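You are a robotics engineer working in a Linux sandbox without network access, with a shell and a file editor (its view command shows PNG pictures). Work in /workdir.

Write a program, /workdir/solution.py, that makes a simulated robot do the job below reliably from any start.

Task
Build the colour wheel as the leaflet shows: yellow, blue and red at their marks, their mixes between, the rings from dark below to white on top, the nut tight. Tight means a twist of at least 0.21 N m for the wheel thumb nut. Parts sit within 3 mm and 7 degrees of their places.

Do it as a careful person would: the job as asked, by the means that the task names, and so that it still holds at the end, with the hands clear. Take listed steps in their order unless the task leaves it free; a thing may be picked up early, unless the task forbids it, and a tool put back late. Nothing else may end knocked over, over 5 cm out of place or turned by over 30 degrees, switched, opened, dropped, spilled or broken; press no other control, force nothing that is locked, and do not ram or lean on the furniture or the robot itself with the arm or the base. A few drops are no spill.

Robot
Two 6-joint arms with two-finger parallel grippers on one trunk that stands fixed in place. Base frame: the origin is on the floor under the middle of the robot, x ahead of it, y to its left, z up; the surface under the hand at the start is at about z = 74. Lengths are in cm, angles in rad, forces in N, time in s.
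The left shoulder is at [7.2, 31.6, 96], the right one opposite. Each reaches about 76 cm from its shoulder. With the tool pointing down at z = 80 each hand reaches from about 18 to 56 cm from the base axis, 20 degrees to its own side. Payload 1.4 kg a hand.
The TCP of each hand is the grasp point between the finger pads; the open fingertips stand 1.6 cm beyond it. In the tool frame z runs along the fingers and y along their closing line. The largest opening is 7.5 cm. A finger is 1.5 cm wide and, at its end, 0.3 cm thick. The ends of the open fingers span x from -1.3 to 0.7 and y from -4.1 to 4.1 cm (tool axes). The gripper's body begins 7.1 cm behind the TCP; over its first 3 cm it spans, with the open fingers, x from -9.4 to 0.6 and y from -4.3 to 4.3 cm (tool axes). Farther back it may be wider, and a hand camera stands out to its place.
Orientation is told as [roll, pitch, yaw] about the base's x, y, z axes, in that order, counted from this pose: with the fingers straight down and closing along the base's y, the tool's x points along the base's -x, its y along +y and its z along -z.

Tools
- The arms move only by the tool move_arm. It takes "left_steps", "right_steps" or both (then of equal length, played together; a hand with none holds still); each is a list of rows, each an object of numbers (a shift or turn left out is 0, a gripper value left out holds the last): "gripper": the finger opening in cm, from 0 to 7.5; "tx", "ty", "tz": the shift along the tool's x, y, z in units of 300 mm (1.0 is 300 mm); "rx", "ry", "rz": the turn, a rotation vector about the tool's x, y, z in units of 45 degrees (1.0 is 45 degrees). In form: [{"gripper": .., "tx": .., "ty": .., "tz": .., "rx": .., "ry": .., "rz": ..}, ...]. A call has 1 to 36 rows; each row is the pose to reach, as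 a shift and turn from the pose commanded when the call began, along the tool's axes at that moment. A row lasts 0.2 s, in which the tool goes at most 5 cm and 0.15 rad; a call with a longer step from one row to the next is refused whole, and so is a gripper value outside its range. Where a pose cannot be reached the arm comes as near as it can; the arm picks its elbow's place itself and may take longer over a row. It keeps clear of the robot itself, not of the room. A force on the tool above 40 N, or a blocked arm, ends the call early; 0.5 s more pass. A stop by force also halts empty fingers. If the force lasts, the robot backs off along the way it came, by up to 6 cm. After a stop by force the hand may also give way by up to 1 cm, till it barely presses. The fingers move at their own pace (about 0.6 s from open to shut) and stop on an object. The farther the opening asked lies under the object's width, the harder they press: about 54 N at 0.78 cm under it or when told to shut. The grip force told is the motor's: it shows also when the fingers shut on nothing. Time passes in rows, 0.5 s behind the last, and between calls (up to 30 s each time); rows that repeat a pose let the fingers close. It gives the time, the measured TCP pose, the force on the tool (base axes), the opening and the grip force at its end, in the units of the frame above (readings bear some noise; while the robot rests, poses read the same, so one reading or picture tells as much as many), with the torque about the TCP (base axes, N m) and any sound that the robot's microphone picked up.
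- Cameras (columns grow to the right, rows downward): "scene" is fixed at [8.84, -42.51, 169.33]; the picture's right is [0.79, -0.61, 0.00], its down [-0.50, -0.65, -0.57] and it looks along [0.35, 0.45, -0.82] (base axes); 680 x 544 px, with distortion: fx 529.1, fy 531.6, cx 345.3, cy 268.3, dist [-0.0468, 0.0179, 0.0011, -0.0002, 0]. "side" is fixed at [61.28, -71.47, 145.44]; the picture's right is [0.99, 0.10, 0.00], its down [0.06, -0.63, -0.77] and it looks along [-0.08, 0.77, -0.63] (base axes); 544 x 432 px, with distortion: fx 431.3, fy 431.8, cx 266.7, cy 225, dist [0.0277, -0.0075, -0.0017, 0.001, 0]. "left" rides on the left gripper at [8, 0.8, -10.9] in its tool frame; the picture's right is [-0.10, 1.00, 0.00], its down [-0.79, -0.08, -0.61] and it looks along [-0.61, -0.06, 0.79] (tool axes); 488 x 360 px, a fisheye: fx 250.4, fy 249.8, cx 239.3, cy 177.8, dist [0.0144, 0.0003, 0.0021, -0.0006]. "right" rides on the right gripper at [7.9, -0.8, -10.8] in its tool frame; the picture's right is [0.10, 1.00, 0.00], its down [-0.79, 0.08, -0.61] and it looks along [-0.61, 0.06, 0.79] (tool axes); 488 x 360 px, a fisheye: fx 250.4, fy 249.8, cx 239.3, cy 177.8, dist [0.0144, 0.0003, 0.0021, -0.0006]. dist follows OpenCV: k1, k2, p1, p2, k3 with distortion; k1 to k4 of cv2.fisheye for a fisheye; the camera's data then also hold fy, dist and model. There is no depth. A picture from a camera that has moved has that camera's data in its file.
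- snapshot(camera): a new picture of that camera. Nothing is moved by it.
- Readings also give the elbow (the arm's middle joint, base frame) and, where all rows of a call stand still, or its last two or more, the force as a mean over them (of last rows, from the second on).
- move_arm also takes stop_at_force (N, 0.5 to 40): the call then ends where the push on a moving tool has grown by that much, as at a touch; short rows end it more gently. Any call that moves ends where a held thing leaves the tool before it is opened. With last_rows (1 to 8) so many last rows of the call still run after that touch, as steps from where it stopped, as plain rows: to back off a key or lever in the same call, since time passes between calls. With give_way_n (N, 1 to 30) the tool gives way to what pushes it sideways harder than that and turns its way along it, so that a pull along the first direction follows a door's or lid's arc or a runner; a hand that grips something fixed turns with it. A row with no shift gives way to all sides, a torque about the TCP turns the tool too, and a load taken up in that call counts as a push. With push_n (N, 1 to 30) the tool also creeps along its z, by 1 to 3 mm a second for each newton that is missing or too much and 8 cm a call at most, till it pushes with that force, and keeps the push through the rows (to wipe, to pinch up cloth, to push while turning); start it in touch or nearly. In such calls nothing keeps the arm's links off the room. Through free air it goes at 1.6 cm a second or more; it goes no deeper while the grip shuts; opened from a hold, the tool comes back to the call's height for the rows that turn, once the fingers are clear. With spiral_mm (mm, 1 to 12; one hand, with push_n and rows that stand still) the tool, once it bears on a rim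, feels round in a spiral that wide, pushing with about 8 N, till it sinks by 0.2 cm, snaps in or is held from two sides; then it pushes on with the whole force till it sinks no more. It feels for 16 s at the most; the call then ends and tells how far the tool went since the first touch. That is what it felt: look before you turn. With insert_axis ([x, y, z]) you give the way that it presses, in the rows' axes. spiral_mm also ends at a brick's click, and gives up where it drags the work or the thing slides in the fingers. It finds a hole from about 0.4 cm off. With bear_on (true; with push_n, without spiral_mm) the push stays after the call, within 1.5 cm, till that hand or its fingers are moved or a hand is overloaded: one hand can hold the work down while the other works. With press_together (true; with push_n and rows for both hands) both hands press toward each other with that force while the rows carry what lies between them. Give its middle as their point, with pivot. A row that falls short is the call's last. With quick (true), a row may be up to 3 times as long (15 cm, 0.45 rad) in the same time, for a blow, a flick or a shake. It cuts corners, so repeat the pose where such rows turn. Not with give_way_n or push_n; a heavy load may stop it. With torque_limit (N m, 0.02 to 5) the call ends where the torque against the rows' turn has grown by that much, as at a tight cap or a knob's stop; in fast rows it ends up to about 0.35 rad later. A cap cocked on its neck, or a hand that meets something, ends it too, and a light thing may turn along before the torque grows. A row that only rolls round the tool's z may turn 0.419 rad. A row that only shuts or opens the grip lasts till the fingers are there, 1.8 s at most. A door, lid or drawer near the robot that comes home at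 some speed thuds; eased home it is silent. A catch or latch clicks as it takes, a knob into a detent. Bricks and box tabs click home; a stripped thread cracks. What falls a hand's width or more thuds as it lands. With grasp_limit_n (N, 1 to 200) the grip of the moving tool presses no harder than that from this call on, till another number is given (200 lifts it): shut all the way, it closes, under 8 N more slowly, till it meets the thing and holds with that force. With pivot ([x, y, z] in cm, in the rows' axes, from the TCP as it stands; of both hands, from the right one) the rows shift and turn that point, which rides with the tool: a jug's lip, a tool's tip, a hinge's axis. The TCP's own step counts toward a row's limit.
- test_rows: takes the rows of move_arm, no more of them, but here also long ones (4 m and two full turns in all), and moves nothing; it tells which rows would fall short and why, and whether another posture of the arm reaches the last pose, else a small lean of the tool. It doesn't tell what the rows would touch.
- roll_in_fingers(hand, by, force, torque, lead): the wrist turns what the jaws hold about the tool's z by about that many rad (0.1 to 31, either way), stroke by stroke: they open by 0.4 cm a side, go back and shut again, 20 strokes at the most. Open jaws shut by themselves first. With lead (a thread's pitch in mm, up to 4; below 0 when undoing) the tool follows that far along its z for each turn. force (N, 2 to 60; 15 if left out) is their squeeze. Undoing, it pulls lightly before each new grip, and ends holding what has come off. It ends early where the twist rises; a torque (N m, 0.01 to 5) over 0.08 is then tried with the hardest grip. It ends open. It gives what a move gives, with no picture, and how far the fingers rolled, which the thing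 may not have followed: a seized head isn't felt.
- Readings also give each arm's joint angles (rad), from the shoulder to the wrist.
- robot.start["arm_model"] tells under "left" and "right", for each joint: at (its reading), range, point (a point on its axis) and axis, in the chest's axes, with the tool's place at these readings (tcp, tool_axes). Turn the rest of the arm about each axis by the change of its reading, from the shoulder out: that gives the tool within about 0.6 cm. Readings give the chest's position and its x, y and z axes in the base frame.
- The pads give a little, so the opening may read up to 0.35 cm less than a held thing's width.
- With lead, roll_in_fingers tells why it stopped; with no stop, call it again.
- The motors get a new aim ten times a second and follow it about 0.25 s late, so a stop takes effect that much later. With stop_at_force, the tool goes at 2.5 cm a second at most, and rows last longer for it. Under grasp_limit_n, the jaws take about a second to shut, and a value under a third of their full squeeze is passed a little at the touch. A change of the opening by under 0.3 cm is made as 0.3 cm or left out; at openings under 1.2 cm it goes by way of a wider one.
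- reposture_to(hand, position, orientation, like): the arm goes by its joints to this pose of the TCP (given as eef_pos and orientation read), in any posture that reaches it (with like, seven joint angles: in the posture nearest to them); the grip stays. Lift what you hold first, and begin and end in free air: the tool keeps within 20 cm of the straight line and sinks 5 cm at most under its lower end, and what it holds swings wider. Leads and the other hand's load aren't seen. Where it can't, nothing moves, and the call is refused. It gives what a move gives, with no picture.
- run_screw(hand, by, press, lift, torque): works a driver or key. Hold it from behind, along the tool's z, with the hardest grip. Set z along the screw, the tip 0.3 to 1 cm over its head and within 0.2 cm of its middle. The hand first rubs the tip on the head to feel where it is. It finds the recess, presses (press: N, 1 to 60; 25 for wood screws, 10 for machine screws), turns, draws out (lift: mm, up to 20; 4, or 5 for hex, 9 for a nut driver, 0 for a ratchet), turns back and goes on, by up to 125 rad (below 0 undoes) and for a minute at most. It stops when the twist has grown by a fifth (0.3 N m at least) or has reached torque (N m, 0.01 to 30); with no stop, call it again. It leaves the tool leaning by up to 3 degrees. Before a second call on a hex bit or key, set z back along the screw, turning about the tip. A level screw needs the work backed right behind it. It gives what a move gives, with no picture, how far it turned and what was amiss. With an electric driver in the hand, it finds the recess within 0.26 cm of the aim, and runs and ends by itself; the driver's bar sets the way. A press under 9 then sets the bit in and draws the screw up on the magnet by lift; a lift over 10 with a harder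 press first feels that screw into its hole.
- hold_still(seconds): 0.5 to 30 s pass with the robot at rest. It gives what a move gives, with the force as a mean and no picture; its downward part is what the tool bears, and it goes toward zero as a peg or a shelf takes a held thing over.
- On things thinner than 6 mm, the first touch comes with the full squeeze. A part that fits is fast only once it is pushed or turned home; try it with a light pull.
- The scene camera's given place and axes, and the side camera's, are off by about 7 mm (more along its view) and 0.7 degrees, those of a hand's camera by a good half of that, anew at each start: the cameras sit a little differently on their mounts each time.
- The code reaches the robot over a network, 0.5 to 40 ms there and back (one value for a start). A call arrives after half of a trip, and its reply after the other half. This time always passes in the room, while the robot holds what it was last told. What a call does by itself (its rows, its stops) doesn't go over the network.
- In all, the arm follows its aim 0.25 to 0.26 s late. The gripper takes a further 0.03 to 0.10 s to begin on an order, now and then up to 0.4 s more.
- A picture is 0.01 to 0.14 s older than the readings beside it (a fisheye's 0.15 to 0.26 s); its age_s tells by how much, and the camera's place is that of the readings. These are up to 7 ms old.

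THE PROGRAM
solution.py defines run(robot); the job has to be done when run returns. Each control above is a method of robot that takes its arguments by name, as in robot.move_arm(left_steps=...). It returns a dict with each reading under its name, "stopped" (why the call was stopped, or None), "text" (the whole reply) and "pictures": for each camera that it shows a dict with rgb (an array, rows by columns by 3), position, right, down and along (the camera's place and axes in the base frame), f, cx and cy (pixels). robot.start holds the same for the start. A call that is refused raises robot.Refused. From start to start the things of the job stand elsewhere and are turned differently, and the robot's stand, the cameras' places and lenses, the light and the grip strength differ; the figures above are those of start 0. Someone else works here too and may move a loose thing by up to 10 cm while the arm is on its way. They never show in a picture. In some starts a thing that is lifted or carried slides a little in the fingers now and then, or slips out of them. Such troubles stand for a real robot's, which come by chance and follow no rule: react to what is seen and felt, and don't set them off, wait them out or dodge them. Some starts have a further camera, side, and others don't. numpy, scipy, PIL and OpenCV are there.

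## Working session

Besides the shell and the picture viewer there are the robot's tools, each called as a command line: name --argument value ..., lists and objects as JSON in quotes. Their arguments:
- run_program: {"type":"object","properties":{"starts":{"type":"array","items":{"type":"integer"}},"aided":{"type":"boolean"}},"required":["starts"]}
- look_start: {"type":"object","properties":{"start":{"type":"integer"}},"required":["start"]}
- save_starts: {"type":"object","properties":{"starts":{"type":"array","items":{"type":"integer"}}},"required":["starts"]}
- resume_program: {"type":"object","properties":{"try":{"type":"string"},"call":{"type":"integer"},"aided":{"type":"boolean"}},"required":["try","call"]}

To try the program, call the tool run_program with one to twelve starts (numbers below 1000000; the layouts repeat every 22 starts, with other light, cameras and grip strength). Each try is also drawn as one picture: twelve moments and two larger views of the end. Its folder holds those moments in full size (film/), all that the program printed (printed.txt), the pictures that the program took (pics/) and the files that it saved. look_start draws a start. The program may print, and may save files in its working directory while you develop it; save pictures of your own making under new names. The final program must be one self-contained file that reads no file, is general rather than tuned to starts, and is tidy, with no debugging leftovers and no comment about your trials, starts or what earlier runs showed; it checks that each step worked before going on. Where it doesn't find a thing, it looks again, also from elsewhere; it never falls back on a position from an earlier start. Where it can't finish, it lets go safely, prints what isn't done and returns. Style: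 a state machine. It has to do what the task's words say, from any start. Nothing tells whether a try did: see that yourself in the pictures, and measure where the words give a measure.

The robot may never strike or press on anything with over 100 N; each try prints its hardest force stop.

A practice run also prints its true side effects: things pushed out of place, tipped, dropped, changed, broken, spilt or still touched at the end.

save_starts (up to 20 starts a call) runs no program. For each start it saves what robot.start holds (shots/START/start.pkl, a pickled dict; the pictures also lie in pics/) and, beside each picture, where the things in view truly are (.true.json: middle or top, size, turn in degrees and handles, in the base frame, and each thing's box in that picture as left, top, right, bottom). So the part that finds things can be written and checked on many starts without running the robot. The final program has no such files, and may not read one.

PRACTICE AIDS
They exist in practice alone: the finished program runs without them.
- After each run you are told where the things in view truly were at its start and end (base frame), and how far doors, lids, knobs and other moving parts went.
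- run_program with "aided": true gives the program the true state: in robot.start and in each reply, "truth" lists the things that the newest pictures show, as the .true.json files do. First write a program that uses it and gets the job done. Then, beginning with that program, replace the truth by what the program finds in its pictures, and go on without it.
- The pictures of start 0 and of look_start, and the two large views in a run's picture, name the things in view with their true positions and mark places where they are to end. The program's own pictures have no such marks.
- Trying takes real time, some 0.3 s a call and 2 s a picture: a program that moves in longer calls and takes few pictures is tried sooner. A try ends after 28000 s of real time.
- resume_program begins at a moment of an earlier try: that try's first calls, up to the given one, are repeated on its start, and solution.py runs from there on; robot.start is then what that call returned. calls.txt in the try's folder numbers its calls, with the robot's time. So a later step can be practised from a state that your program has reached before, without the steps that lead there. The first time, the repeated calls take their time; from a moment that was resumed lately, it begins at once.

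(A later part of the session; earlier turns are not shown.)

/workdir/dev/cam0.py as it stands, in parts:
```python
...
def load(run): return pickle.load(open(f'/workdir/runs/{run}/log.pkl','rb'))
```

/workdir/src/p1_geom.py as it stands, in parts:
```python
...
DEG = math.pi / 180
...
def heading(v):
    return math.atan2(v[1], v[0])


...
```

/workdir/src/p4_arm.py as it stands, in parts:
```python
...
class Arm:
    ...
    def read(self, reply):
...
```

View /workdir/start0/pics/000_scene.png

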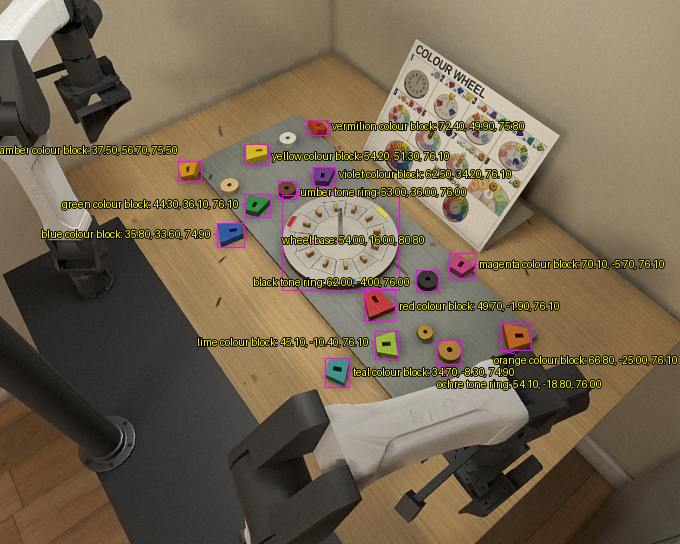

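```bash
cd /workdir; ls runs | tail -30; python - <<'P'
exec(open('/workdir/dev/base.py').read())
L=pickle.load(open('/workdir/dev/lay.pkl','rb'))
for n in range(20):
    W,B,D=L[n]
    print(n,W[:3,3],round(heading(W[:3,0])/DEG),'board',B[:2,3] if B is not None else None,'nut',D['nut'][:3,3], 'white',D['white'][:3,3])
P
grep -v '^   #' runs/011_start1/log.txt | head -60
```

```text
002_start0
003_start0
004_start0
005_start1
005_start4
005_start9
006_start0
006_start1
006_start2
006_start3
006_start4
006_start5
007_start1
008_start1
009_start1
010_start1
010_start6
011_start1
012_start1
013_start1
014_start1
015_start1
016_start1
017_start1
018_start1
0 [54.  16.  76.9] 0 board [55.39 15.94] nut [ 53.01 -13.18  75.85] white [63.2 50.8 76. ]
1 [54.   1.  76.9] 0 board [55.56  0.7 ] nut [ 52.9  -28.11  75.85] white [62.09 39.07 76.  ]
2 [54.4 -2.4 76.9] 0 board [55.86 -2.53] nut [ 53.37 -31.63  75.85] white [62.39 35.79 76.  ]
3 [54.   6.  76.9] 0 board [55.54  5.7 ] nut [ 52.97 -23.17  75.85] white [62.08 44.24 76.  ]
4 [54.4  5.6 76.9] 0 board [55.88  5.35] nut [ 53.36 -23.55  75.85] white [62.45 43.84 76.  ]
5 [54.   6.  76.9] 0 board [55.5   5.73] nut [ 52.24 -20.45  75.85] white [62.98 42.73 76.  ]
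6 [54.   6.  76.9] 0 board [55.58  5.76] nut [ 53.54 -21.31  75.85] white [62.09 44.12 76.  ]
7 [54.   1.  76.9] 0 board [55.46  0.72] nut [ 52.96 -28.17  75.85] white [62.04 39.16 76.  ]
8 [54.   6.  76.9] 0 board [55.58  6.15] nut [ 52.99 -23.32  75.85] white [62.09 44.35 76.  ]
9 [54.  11.  76.9] 0 board [55.45 10.78] nut [ 52.95 -18.19  75.85] white [62.28 50.35 76.  ]
10 [54.   1.  76.9] 0 board [55.46  0.82] nut [ 53.   -28.    75.85] white [62.05 39.31 76.  ]
11 [54.   6.  76.9] 0 board [55.55  5.78] nut [ 53.   -23.    75.85] white [62.98 40.88 76.  ]
12 [54.  16.  76.9] 0 board [55.57 15.71] nut [ 52.95 -13.15  75.85] white [61.91 48.43 76.  ]
13 [54.  16.  76.9] 0 board [55.49 15.6 ] nut [ 52.96 -13.16  75.85] white [62.06 54.22 76.  ]
14 [54.  -4.  76.9] 0 board [65.61 -0.07] nut [ 61.   -29.1   75.85] white [36.39 35.24 76.  ]
15 [54.  -4.  76.9] 0 board [55.42 -4.22] nut [ 52.95 -33.22  75.85] white [62.66 32.14 76.  ]
16 [54.  -4.  76.9] 0 board [55.5  -4.22] nut [ 53.94 -33.92  75.85] white [62.06 34.06 76.  ]
17 [54.  11.  76.9] 0 board [55.61 10.72] nut [ 52.88 -18.13  75.85] white [64.   43.89 76.  ]
18 [54.   6.  76.9] 0 board [55.39  5.9 ] nut [ 54.06 -24.35  75.85] white [61.97 44.24 76.  ]
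19 [54.  -4.  76.9] 0 board [55.49 -4.14] nut [ 51.33 -30.8   75.85] white [62.02 34.19 76.  ]
S choose amber c351 t0 
S inspect black c351 t0 
  RESYNC left
  c353 l n26 at [ 23.05  50.94 100.32] miss [ 0.05 -0.06  0.32  0.5  -0.13 -0.24] op7.50
  RESYNC right
  c355 r n22 at [ 57.91 -17.95  88.38] miss [-0.05  0.04  0.08  0.18  0.25  0.38] op7.48
S decide black c356 t947 
S pick black c356 t947 right cost1.4 lean30 finalTrue op6.2 stopNone at[ 60.21 -17.6   76.12] tilt0
  c357 r n7 at [ 59.9  -17.7   80.92] miss [ 0.08  0.    0.46  0.28 -0.38 -0.05] op6.18
  c359 r n11 at [ 60.08 -17.37  77.9 ] miss [ 0.31  0.24  0.36  0.08 -0.53  0.18] op6.18
  c360 r n11 at [ 59.69 -17.64  77.46] miss [ 0.23  0.22  0.28 -0.06 -0.47  0.26] op6.18
  c361 grip (0,) op4.17 51.8
  c362 r n6 at [ 59.13 -17.69  79.27] miss [-0.57 -0.03 -1.19 -0.15  1.68 -0.06] op4.17
S fit_ring black c363 t963 
  c364 r n16 at [43.79  2.63 90.63] miss [-0.1  -0.09 -0.6  -0.32  0.52  0.06] op4.17
  c365 r n11 at [44.03  2.94 89.69] miss [ 0.14  0.22  0.46  0.18 -0.51  0.2 ] op4.17
   MISS [ 0.47  0.26  1.06 -0.21 -0.21  0.02]
  c367 r n11 at [43.66  2.48 89.23] miss [ 0.04  0.22  0.35  0.12 -0.37  0.3 ] op4.17
   MISS [-0.11  0.1   0.62 -0.12 -0.03  0.22]
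  c369 r n11 at [43.86  2.49 87.93] miss [ 0.1   0.26  0.27  0.02 -0.45  0.41] op4.17
   OVER [ 0.08  0.01 -0.68 -0.13 -0.02  0.11]
  c370 r n19 at [43.89  2.7  79.28] miss [ 0.04  0.21 -0.64  0.14 -0.07 -0.16] op4.17
  c371 r n1 at [43.89  2.7  79.28] miss [0. 0. 0. 0. 0. 0.] op4.17
  c372 grip (5.67,) op5.67 0.0
  c373 r n6 at [43.58  2.52 81.54] miss [-0.31 -0.18 -0.74 -0.7   0.81  0.12] op5.67
S check black c373 t991 
S choose black c374 t991 
S inspect umber c374 t991 
  c376 r n32 at [ 22.95 -51.   100.17] miss [-0.05  0.    0.17 -0.48 -0.13  0.11] op7.47
  c377 l n19 at [50.48 22.55 87.79] miss [-0.49 -0.17 -0.54  0.08  1.48 -0.08] op7.50
S decide umber c378 t1006 
S pick umber c378 t1006 left cost0.6 lean20 finalTrue op6.2 stopNone at[51.23 22.57 75.89] tilt0
  c379 l n8 at [50.9  22.6  79.87] miss [-0.07 -0.04 -0.34  0.26  0.62 -0.25] op6.19
  c381 l n11 at [50.9  22.84 77.05] miss [-0.09  0.11 -0.21  0.18  0.27  0.38] op6.19
  c382 grip (0,) op4.17 52.1
  c383 l n6 at [50.6  22.97 79.39] miss [-0.27  0.16 -0.61  0.26  1.28  0.15] op4.17
S fit_ring umber c384 t1018 
  c385 l n15 at [43.87  3.1  90.43] miss [-0.05 -0.11 -0.55  0.36  0.6  -0.03] op4.17
  c386 l n11 at [43.8   3.24 88.9 ] miss [-0.12  0.03 -0.09  0.37  0.27  0.2 ] op4.17
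   MISS [-0.04  0.03  0.31 -0.05 -0.07  0.28]
  c388 l n11 at [43.88  3.17 87.83] miss [-0.06  0.01 -0.25  0.33  0.48  0.22] op4.17
   OVER [ 0.05  0.01 -0.76 -0.14  0.16  0.03]
  c389 l n17 at [43.69  3.22 80.81] miss [-0.19  0.04  0.12  0.66  0.62 -0.03] op4.17
  c390 l n1 at [43.75  3.26 80.8 ] miss [ 0.06  0.04 -0.01 -0.04 -0.05  0.09] op4.17
  c391 grip (5.67,) op5.67 0.0
  c392 l n6 at [43.49  3.44 83.38] miss [-0.32  0.06 -0.5   0.83  0.88 -0.14] op5.67
S check umber c392 t1042 
S choose umber c393 t1042 
S inspect ochre c393 t1042 
  c394 l n29 at [ 23.19  50.96 100.45] miss [ 0.19 -0.04  0.45  0.58 -0.09 -0.09] op7.47
  c395 r n15 at [ 50.06 -43.87  87.14] miss [-0.16  0.18 -0.07  0.07  0.03  0.64] op7.47
S decide ochre c396 t1054 
S pick ochre c396 t1054 right cost0.9 lean25 finalTrue op6.2 stopNone at[ 50.4  -43.86  74.86] tilt0
  c397 r n12 at [ 50.33 -43.47  79.15] miss [ 0.1   0.1  -0.04 -0.01 -0.14  0.19] op6.17
  c399 r n11 at [ 50.41 -43.3   76.63] miss [ 0.33  0.23  0.38 -0.06 -0.56  0.25] op6.17
  c400 r n11 at [ 49.91 -43.78  76.09] miss [ 0.16 -0.02  0.23 -0.17 -0.33 -0.03] op6.17
  c401 grip (0,) op4.26 51.3
  c402 r n6 at [ 49.5  -43.68  78.41] miss [-0.46  0.11 -0.69  0.12  0.84 -0.03] op4.26
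S fit_ring ochre c403 t1072 
  c404 r n27 at [43.54  2.72 90.27] miss [-0.35 -0.03 -0.71 -0.49  0.89  0.53] op4.26
```

```bash
cd /workdir; grep -v '^   #' runs/016_start1/log.txt | sed -n '/S tighten/,$p' | cut -c1-190 | head -50; echo; cut -c1-170 runs/017_start1/log.txt | head -60
```

```text
S tighten nut c483 t1293 
0 gap 0.88 sup 0.90 0.75 [ 0.08 -0.09  9.65] yaw 14.8 [11.51 37.3  -9.98 41.84 14.55 26.53] [-0.02, 0.07, 0.07] [-1.9, -2.0, 0.8] 3.06
1 gap 0.81 sup 0.86 0.79 [ 0.15 -0.11  9.55] yaw 14.8 [  8.45  44.18 -13.77  32.1   21.19  24.26] [0.02, 0.03, 0.06] [-1.8, -2.6, 2.4] 3.09
2 gap 0.79 sup 0.88 0.78 [ 0.1  -0.09  9.54] yaw 14.8 [ 8.44 40.08 -4.23 20.89 22.19 24.26] [0.01, 0.03, 0.07] [-2.6, -2.0, 2.8] 3.15
3 gap 0.76 sup 0.90 0.79 [ 0.09 -0.09  9.52] yaw 14.8 [  9.56  37.07 -26.38  32.62  28.22  21.54] [0.09, -0.01, 0.07] [-3.0, -3.0, 0.1] 3.1
4 gap 0.69 sup 0.89 0.81 [ 0.14 -0.1   9.45] yaw 14.8 [  8.9   30.72 -12.14  21.75  28.12  21.08] [0.06, -0.04, 0.04] [-3.1, -3.0, -0.3] 3.09
5 gap 0.67 sup 0.87 0.77 [ 0.15 -0.1   9.41] yaw 14.9 [  4.87  38.69 -28.25  32.45  27.96  23.36] [-0.01, 0.02, 0.07] [-2.9, -2.7, 0.1] 3.17
6 gap 0.62 sup 0.88 0.70 [ 0.15 -0.1   9.38] yaw 14.8 [ 8.03 29.78 -7.55 15.02 27.45 22.56] [0.01, 0.03, 0.1] [-2.5, -3.1, 0.7] 3.08
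7 gap 0.60 sup 0.90 0.69 [ 0.11 -0.1   9.35] yaw 14.9 [  7.57  33.07 -19.39  26.13  29.91  28.16] [-0.02, 0.05, 0.05] [-2.1, -2.7, -0.6] 3.15
8 gap 0.56 sup 0.89 0.73 [ 0.1  -0.07  9.33] yaw 14.7 [  9.01  33.69 -20.53  28.76  23.61  28.24] [-0.01, 0.02, 0.05] [-2.7, -3.2, -0.1] 3.13
9 gap 0.49 sup 0.86 0.75 [ 0.16 -0.11  9.25] yaw 14.8 [  9.05  32.44 -18.68  29.43  23.14  26.19] [-0.02, 0.07, 0.07] [-1.2, -3.2, 0.0] 3.08
10 gap 0.46 sup 0.88 0.66 [ 0.1  -0.08  9.25] yaw 14.8 [  7.48  40.97 -33.85  39.43  23.37  30.18] [-0.01, 0.07, 0.06] [-3.0, -2.6, -0.6] 3.15
11 gap 0.48 sup 0.90 0.75 [ 0.06 -0.07  9.22] yaw 14.8 [  7.39  40.75 -33.88  42.65  25.35  22.12] [0.01, 0.02, 0.09] [-2.6, -2.4, -0.2] 3.12
12 gap 0.40 sup 0.88 0.71 [ 0.14 -0.1   9.16] yaw 14.8 [  8.26  34.11 -22.11  32.73  20.49  23.72] [-0.05, 0.08, 0.03] [-2.1, -2.7, -0.3] 3.08
13 gap 0.37 sup 0.88 0.68 [ 0.1  -0.08  9.14] yaw 14.6 [ 11.23  38.69 -29.2   35.58  32.07  25.88] [-0.01, 0.0, 0.07] [-2.8, -2.1, -0.2] 3.17
14 gap 0.32 sup 0.86 0.71 [ 0.12 -0.09  9.09] yaw 14.7 [  3.98  36.61 -25.58  28.64  31.82  27.75] [0.02, 0.04, 0.08] [-3.7, -1.8, 0.7] 3.08
15 gap 0.24 sup 0.87 0.60 [ 0.15 -0.1   9.03] yaw 15.0 [  7.28  34.35 -20.89  25.28  33.87  27.96] [-0.01, 0.04, 0.06] [-2.3, -1.6, 0.5] 3.13
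16 gap 0.27 sup 0.88 0.72 [ 0.09 -0.07  9.03] yaw 14.8 [ 11.71  30.39 -10.3   21.1   28.65  24.46] [0.06, -0.01, 0.05] [-2.5, -3.0, 0.5] 3.12
17 gap 0.20 sup 0.83 0.71 [ 0.14 -0.1   8.96] yaw 14.7 [  5.31  33.22 -15.72  24.63  30.03  27.67] [-0.05, 0.09, 0.07] [-1.4, -2.0, 1.2] 3.08
18 gap 0.17 sup 0.82 0.70 [ 0.1  -0.07  8.95] yaw 14.8 [  9.24  40.26 -34.21  38.19  30.17  24.32] [-0.04, 0.07, 0.05] [-2.3, -3.0, 1.4] 3.15
19 gap 0.09 sup 0.78 0.67 [ 0.18 -0.11  8.86] yaw 14.9 [  8.6   43.01 -39.96  42.02  35.07  32.88] [-0.03, 0.0, 0.06] [-3.2, -2.7, 0.0] 3.08

  RESYNC right
   #0 nut 0.75/40 [ 0.06  0.21  0.14 -0.71 -0.07 -0.05]
  c604 r n3 at [44.42  2.75 87.34] miss [ 0.2  -0.11 -0.    0.29 -0.2   0.18] op4.58
  c605 grip (0,) op3.08 52.1
0 lead 0.04 ang 1.9 [ 14 -26   4 -23  30  22] [0.1, 0.14, 0.05] [2.9, 2.0, 1.0] 3.08
4 lead 0.04 ang 10.6 [ 14 -26   5 -22  31  26] [0.06, -0.04, 0.09] [2.1, 0.9, 1.7] 3.06
8 lead 0.04 ang 18.2 [ 13 -33  18 -35  31  30] [0.07, -0.04, 0.12] [2.8, 0.6, 1.2] 3.04
12 lead 0.04 ang 26.1 [ 13 -32  16 -33  28  27] [0.11, 0.12, 0.13] [2.6, 0.6, 1.3] 3.04
16 lead 0.04 ang 33.1 [ 14 -36  21 -36  31  31] [0.1, 0.13, 0.19] [3.6, 1.1, 0.6] 3.04
17 lead 0.04 ang 34.5 [ 14 -37  25 -39  35  36] [0.14, 0.12, 0.18] [2.8, 1.1, 1.2] 3.04
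19 lead 0.04 ang 37.4 [ 14 -33  15 -29  35  39] [0.05, 0.24, 0.22] [3.1, 1.0, 0.8] 3.04
20 lead 0.04 ang 38.8 [ 14 -29   6 -23  35  37] [0.18, 0.15, 0.25] [2.0, 0.5, -0.2] 3.04
21 lead 0.04 ang 40.0 [ 14 -28   2 -21  35  39] [0.19, 0.13, 0.23] [2.3, 1.9, -0.1] 3.04
22 lead 0.04 ang 41.2 [ 15 -27   1 -20  36  41] [0.16, 0.11, 0.24] [2.4, 0.7, -0.9] 3.04
23 lead 0.04 ang 42.3 [ 15 -28   1 -22  35  42] [0.24, 0.18, 0.28] [3.1, -0.2, -1.2] 3.04
24 lead 0.04 ang 43.3 [ 15 -30   2 -25  37  45] [0.16, 0.11, 0.33] [2.6, -0.2, -1.3] 3.04
25 lead 0.04 ang 44.3 [ 15 -33   3 -30  38  43] [0.22, 0.15, 0.3] [3.0, -0.5, -0.8] 3.04
26 lead 0.04 ang 45.3 [ 16 -34   7 -32  37  45] [0.2, 0.18, 0.3] [2.8, -0.2, -1.2] 3.04
27 lead 0.04 ang 45.9 [ 15 -31  11 -26  40  49] [0.15, 0.22, 0.34] [3.9, 1.0, 0.6] 3.04
28 lead 0.04 ang 46.7 [ 16 -30   6 -22  40  48] [0.15, 0.18, 0.37] [4.2, 0.1, 0.5] 3.04
29 lead 0.04 ang 47.2 [ 15 -29 -19 -21  39  51] [0.28, 0.16, 0.38] [0.9, -1.8, -3.1] 3.04
30 lead 0.04 ang 47.9 [ 16 -29 -19 -18  39  49] [0.23, 0.21, 0.38] [1.9, -0.8, -3.9] 3.04
31 lead 0.04 ang 48.5 [ 15 -29 -18 -15  40  51] [0.29, 0.23, 0.35] [2.3, -1.2, -4.6] 3.04
32 lead 0.04 ang 48.9 [ 16 -30 -18 -12  42  54] [0.25, 0.16, 0.35] [2.9, -0.7, -4.0] 3.04
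33 lead 0.06 ang 50.2 [ 16 -30 -18 -12  41  54] [0.29, 0.11, 0.42] [1.6, -0.7, -5.4] 3.04
34 lead 0.06 ang 51.3 [ 15 -31 -16 -12  43  56] [0.23, 0.15, 0.48] [0.9, -1.5, -4.4] 3.04
35 lead 0.06 ang 52.3 [ 15 -31 -19  -9  43  57] [0.25, 0.22, 0.5] [3.3, 0.6, -2.7] 3.04
36 lead 0.06 ang 53.2 [ 16 -31 -18  -6  45  59] [0.22, 0.16, 0.51] [2.6, 0.0, -4.2] 3.04
37 lead 0.06 ang 54.1 [ 16 -31 -18  -2  45  61] [0.25, 0.18, 0.48] [3.1, 0.5, -4.2] 3.04
38 lead 0.06 ang 54.8 [ 15 -31 -20   3  45  61] [0.24, 0.23, 0.49] [3.3, -0.2, -3.6] 3.04
39 lead 0.06 ang 55.7 [ 16 -30 -21  32  43  61] [0.32, 0.14, 0.55] [1.8, -1.8, -4.3] 3.04
40 lead 0.06 ang 56.3 [ 15 -30 -22  31  43  66] [0.35, 0.17, 0.56] [2.3, -0.6, -4.1] 3.04
41 lead 0.06 ang 56.8 [ 16 -27 -22  31  44  67] [0.26, 0.12, 0.54] [2.6, -1.0, -4.1] 3.04
42 lead 0.06 ang 57.3 [ 15 -26 -21  30  43  67] [0.26, 0.11, 0.57] [1.2, -2.0, -5.0] 3.06
43 lead 0.06 ang 57.6 [ 16 -25 -21  31  46  71] [0.21, 0.0, 0.6] [1.3, -1.0, -6.0] 3.06
44 lead 0.07 ang 58.6 [ 14 -23 -23  33  44  73] [0.18, 0.07, 0.68] [1.5, -1.7, -4.7] 3.06
45 lead 0.07 ang 59.4 [ 13 -20 -24  33  43  75] [0.21, 0.09, 0.66] [2.5, -1.4, -5.1] 3.06
46 lead 0.07 ang 60.1 [ 14  28 -22  33  45  78] [0.21, 0.13, 0.64] [-1.2, -3.9, 0.1] 3.06
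47 lead 0.07 ang 60.7 [ 13  29 -24  35  43  80] [0.2, 0.11, 0.72] [-0.5, -3.4, 0.3] 3.06
48 lead 0.07 ang 61.3 [ 14  29 -25  36  43  81] [0.18, 0.11, 0.65] [-1.5, -2.8, -0.2] 3.08
49 lead 0.07 ang 62.3 [ 14  29 -22  34  38  74] [0.16, 0.1, 0.58] [-1.7, -3.8, -0.3] 3.08
50 lead 0.07 ang 63.3 [ 13  30 -24  34  40  74] [0.09, 0.07, 0.63] [-0.8, -4.3, 0.2] 3.08
51 lead 0.07 ang 64.1 [ 12  31 -26  36  40  76] [0.04, 0.05, 0.57] [0.1, -3.3, 0.0] 3.08
52 lead 0.07 ang 65.1 [ 13  32 -27  35  40  73] [0.09, 0.05, 0.6] [-0.5, -3.1, 0.6] 3.08
53 lead 0.07 ang 66.2 [ 12  31 -25  33  40  73] [0.06, 0.01, 0.57] [-1.6, -2.7, 0.0] 3.09
55 lead 0.07 ang 68.9 [ 12  32 -28  36  40  70] [0.1, 0.08, 0.51] [-1.0, -2.8, -0.6] 3.09
56 lead 0.07 ang 70.6 [ 12  28 -19  26  37  61] [0.13, 0.07, 0.41] [-1.3, -1.7, 0.6] 3.09
60 lead 0.07 ang 80.1 [ 14  24 -13  23  31  32] [0.06, 0.02, 0.13] [-2.5, -2.7, -0.8] 3.04
63 lead 0.07 ang 86.2 [ 13  24 -15  25  42  68] [0.1, 0.09, 0.46] [-1.7, -2.9, 0.5] 3.01
64 lead 0.07 ang 87.1 [ 14  29 -24  33  43  76] [0.19, 0.03, 0.62] [-1.5, -4.3, -0.2] 3.01
65 lead 0.07 ang 87.8 [ 13  32 -28  37  40  80] [0.14, 0.03, 0.66] [-1.0, -2.5, 0.1] 3.01
66 lead 0.07 ang 88.2 [ 11  33 -31  41  40  84] [0.12, 0.06, 0.66] [-2.0, -3.7, -0.6] 3.01
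67 lead 0.09 ang 89.3 [ 11  38 -39  49  38  88] [0.11, 0.06, 0.7] [-1.0, -3.9, -0.1] 3.03
68 lead 0.09 ang 90.3 [ 12  28 -22  32  40  90] [0.0, 0.07, 0.7] [-1.3, -4.2, -0.6] 3.03
69 lead 0.09 ang 91.1 [ 11  26 -18  30  41  92] [0.07, 0.08, 0.75] [-2.1, -2.8, -0.2] 3.03
70 lead 0.09 ang 92.3 [ 10  26 -16  27  34  87] [0.26, 0.01, 0.78] [-2.5, -4.8, -0.9] 3.04
71 lead 0.09 ang 93.1 [  9  31 -25  35  36  93] [0.02, 0.04, 0.77] [-1.3, -3.5, -0.3] 3.04
72 lead 0.09 ang 94.3 [ 8 22 -9 22 37 86] [0.03, 0.05, 0.69] [-2.1, -3.9, -0.5] 3.04
73 lead 0.09 ang 95.4 [  8  24 -13  30  40  86] [0.05, 0.07, 0.67] [-0.6, -3.2, 0.3] 3.06
74 lead 0.09 ang 96.8 [  7  33 -29  36  38  80] [0.05, 0.09, 0.65] [-1.5, -2.6, -0.2] 3.08
```

```bash
cd /workdir; cat dev/c6.py | head -40; cut -c1-220 runs/018_start1/log.txt | head -30; tail -5 runs/017_start1/calls.txt; ls runs/017_start1 runs/010_start6; cat runs/017_start1/printed.txt | head
```

```text
def _exp(s):
    P={p.name:p for p in s.parts}
    for name,lean,along,lim in DEV['trials']:
        part=s.part=P[name];DEV['quiet']=1
        if Job.inspect.__wrapped__(s)==s.survey:
            Job.survey.__wrapped__(s);Job.inspect.__wrapped__(s)
        arm=s.arm;G=pinch(part,0,lean*DEG,along,.4);w=2*abs(part.corners[:,1]).mean()
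        if arm.solve(raised(part.T@G,3))[1]<0: log(name,lean,'unreachable',part.T[:3,3],heading(part.T[:3,0])/DEG,force=True);continue
        s.travel(arm,raised(part.T@G,4),7.0);s.sight_part(arm.look(),part,spread(.4,.4,4,5))
        goal=part.T@G;arm.settle(goal,arm.senses(goal),2.6);miss=offset(goal,arm.T)
        if norm(miss[:3])>.3: arm.settle(nudge(goal,np.clip(miss,-.6,.6)),arm.senses(goal),2.6)
        rel=offset(inv(part.T)@arm.T,G)/_U;before=part.T;T0=arm.T
        arm.grip(0,lim);op=arm.opening;f=arm.reply[arm.hand+'_finger_force'];moved=offset(arm.T,T0)[:3]
        s.hold=inv(part.T)@arm.T;h0=s.hold;ok=s.sight_held(arm.look());d1=offset(inv(s.hold),inv(h0))/_U
        arm.slide(raised(arm.T,2));arm.command([arm.aim]*10);op2=arm.opening;ok2=s.sight_held(arm.look());d2=offset(inv(s.hold),inv(h0))/_U
        log(name,lean,along,lim,'rel',rel[:3],f'w{w:.2f} op{op:.2f}/{op2:.2f} f{f}','hand moved',moved,ok,d1,ok2,d2,f"c{_N['calls']}",force=True)
        if ok2: arm.slide(raised(before,-.2)@s.hold,pace=.5)
        s.let_go(2,4);part.T=before
    return s.finish
Job.exp=_exp
DEV.update(resume=('007_start1',69),state='exp',trials=[('teal',35,0,200),('teal',50,0,200),('teal',50,-.8,200),('orange',35,0,200),('orange',50,-.8,200),('orange',50,0,15),('vermilion',35,0,15),('vermilion',45,0,15),('vermilion',50,-.8,15),('vermilion',45,0,200),('vermilion',35,0,200)])
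teal 35 0 200 rel [ 0.02 -0.14  0.02] w4.20 op4.54/4.54 f51.5 hand moved [ 0.06 -0.02 -0.01] True [-0.18 -0.07  0.04  0.15 -0.49  0.29] True [-0.19 -0.08  0.01  0.06  0.38  0.92] c81
teal 50 0 200 rel [0.05 0.02 0.07] w4.20 op0.00/0.00 f27.6 hand moved [-0.03 -0.05 -0.02] False [0. 0. 0. 0. 0. 0.] False [0. 0. 0. 0. 0. 0.] c96
teal 50 -0.8 200 rel [ 0.02 -0.02 -0.05] w4.20 op0.00/0.00 f40.2 hand moved [-0.02 -0.   -0.09] False [0. 0. 0. 0. 0. 0.] False [0. 0. 0. 0. 0. 0.] c114
orange 35 0 200 rel [0.06 0.04 0.02] w4.39 op0.00/0.00 f36.1 hand moved [-0.18 -0.01 -0.28] True [-0.88  0.08 -0.44 -6.97 19.79 -4.68] False [-0.88  0.08 -0.44 -6.97 19.79 -4.68] c128
orange 50 -0.8 200 rel [ 0.   -0.27 -0.1 ] w4.39 op0.00/0.00 f38.7 hand moved [0.03 0.18 0.03] False [0. 0. 0. 0. 0. 0.] False [0. 0. 0. 0. 0. 0.] c145
orange 50 0 15 rel [-0.04 -0.03  0.24] w4.39 op4.60/4.60 f11.9 hand moved [-0.06 -0.06 -0.26] True [-0.26 -0.05  0.05  0.11  5.47  0.31] True [-0.27 -0.06  0.13  0.07  4.87  0.72] c162
vermilion 35 0 15 rel [-0.3   0.13 -0.39] w4.20 op4.51/4.51 f12.9 hand moved [ 0.03 -0.15 -0.04] True [-0.1  -0.07  0.04 -0.28  0.03 -0.33] True [-0.08 -0.07  0.04 -0.33  0.43 -0.33] c178
vermilion 45 0 15 rel [-0.05  0.18  0.34] w4.20 op4.58/4.58 f10.8 hand moved [-0.03 -0.   -0.14] True [-0.21  0.2   0.04 -0.04 -0.35  0.1 ] True [-0.19  0.2   0.01 -0.1  -0.7   0.25] c193
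vermilion 50 -0.8 15 rel [-0.33  0.27 -0.38] w4.20 op4.08/4.08 f12.8 hand moved [ 0.08 -0.09  0.07] True [-0.13  0.02 -0.08 -0.03  1.05  0.12] True [ 0.08  0.1  -0.08  1.52  4.7   1.38] c208
vermilion 45 0 200 rel [-0.22 -0.02 -0.06] w4.20 op4.49/4.47 f52.0 hand moved [-0.    0.09  0.  ] True [-0.03  0.05  0.03 -0.38 -1.71  0.19] True [-0.04  0.06 -0.02 -0.5  -0.23  0.26] c223
vermilion 35 0 200 rel [-0.02  0.01 -0.2 ] w4.20 op4.53/4.51 f51.4 hand moved [-0.    0.03  0.  ] True [-0.1  -0.05  0.01 -0.3   0.75 -0.49] True [-0.14 -0.05  0.09 -0.53  0.12 -0.97] c238
708 1806.9 s move_arm
709 1808.0 s move_arm
710 1809.4 s move_arm
711 1810.9 s move_arm
712 1810.9 s snapshot
runs/010_start6:
calls.txt
film
film.png
log.txt
pics
printed.txt
rec.pkl
solution.py

runs/017_start1:
calls.txt
film
film.png
log.txt
pics
printed.txt
rec.pkl
solution.py
Not done: nut
```

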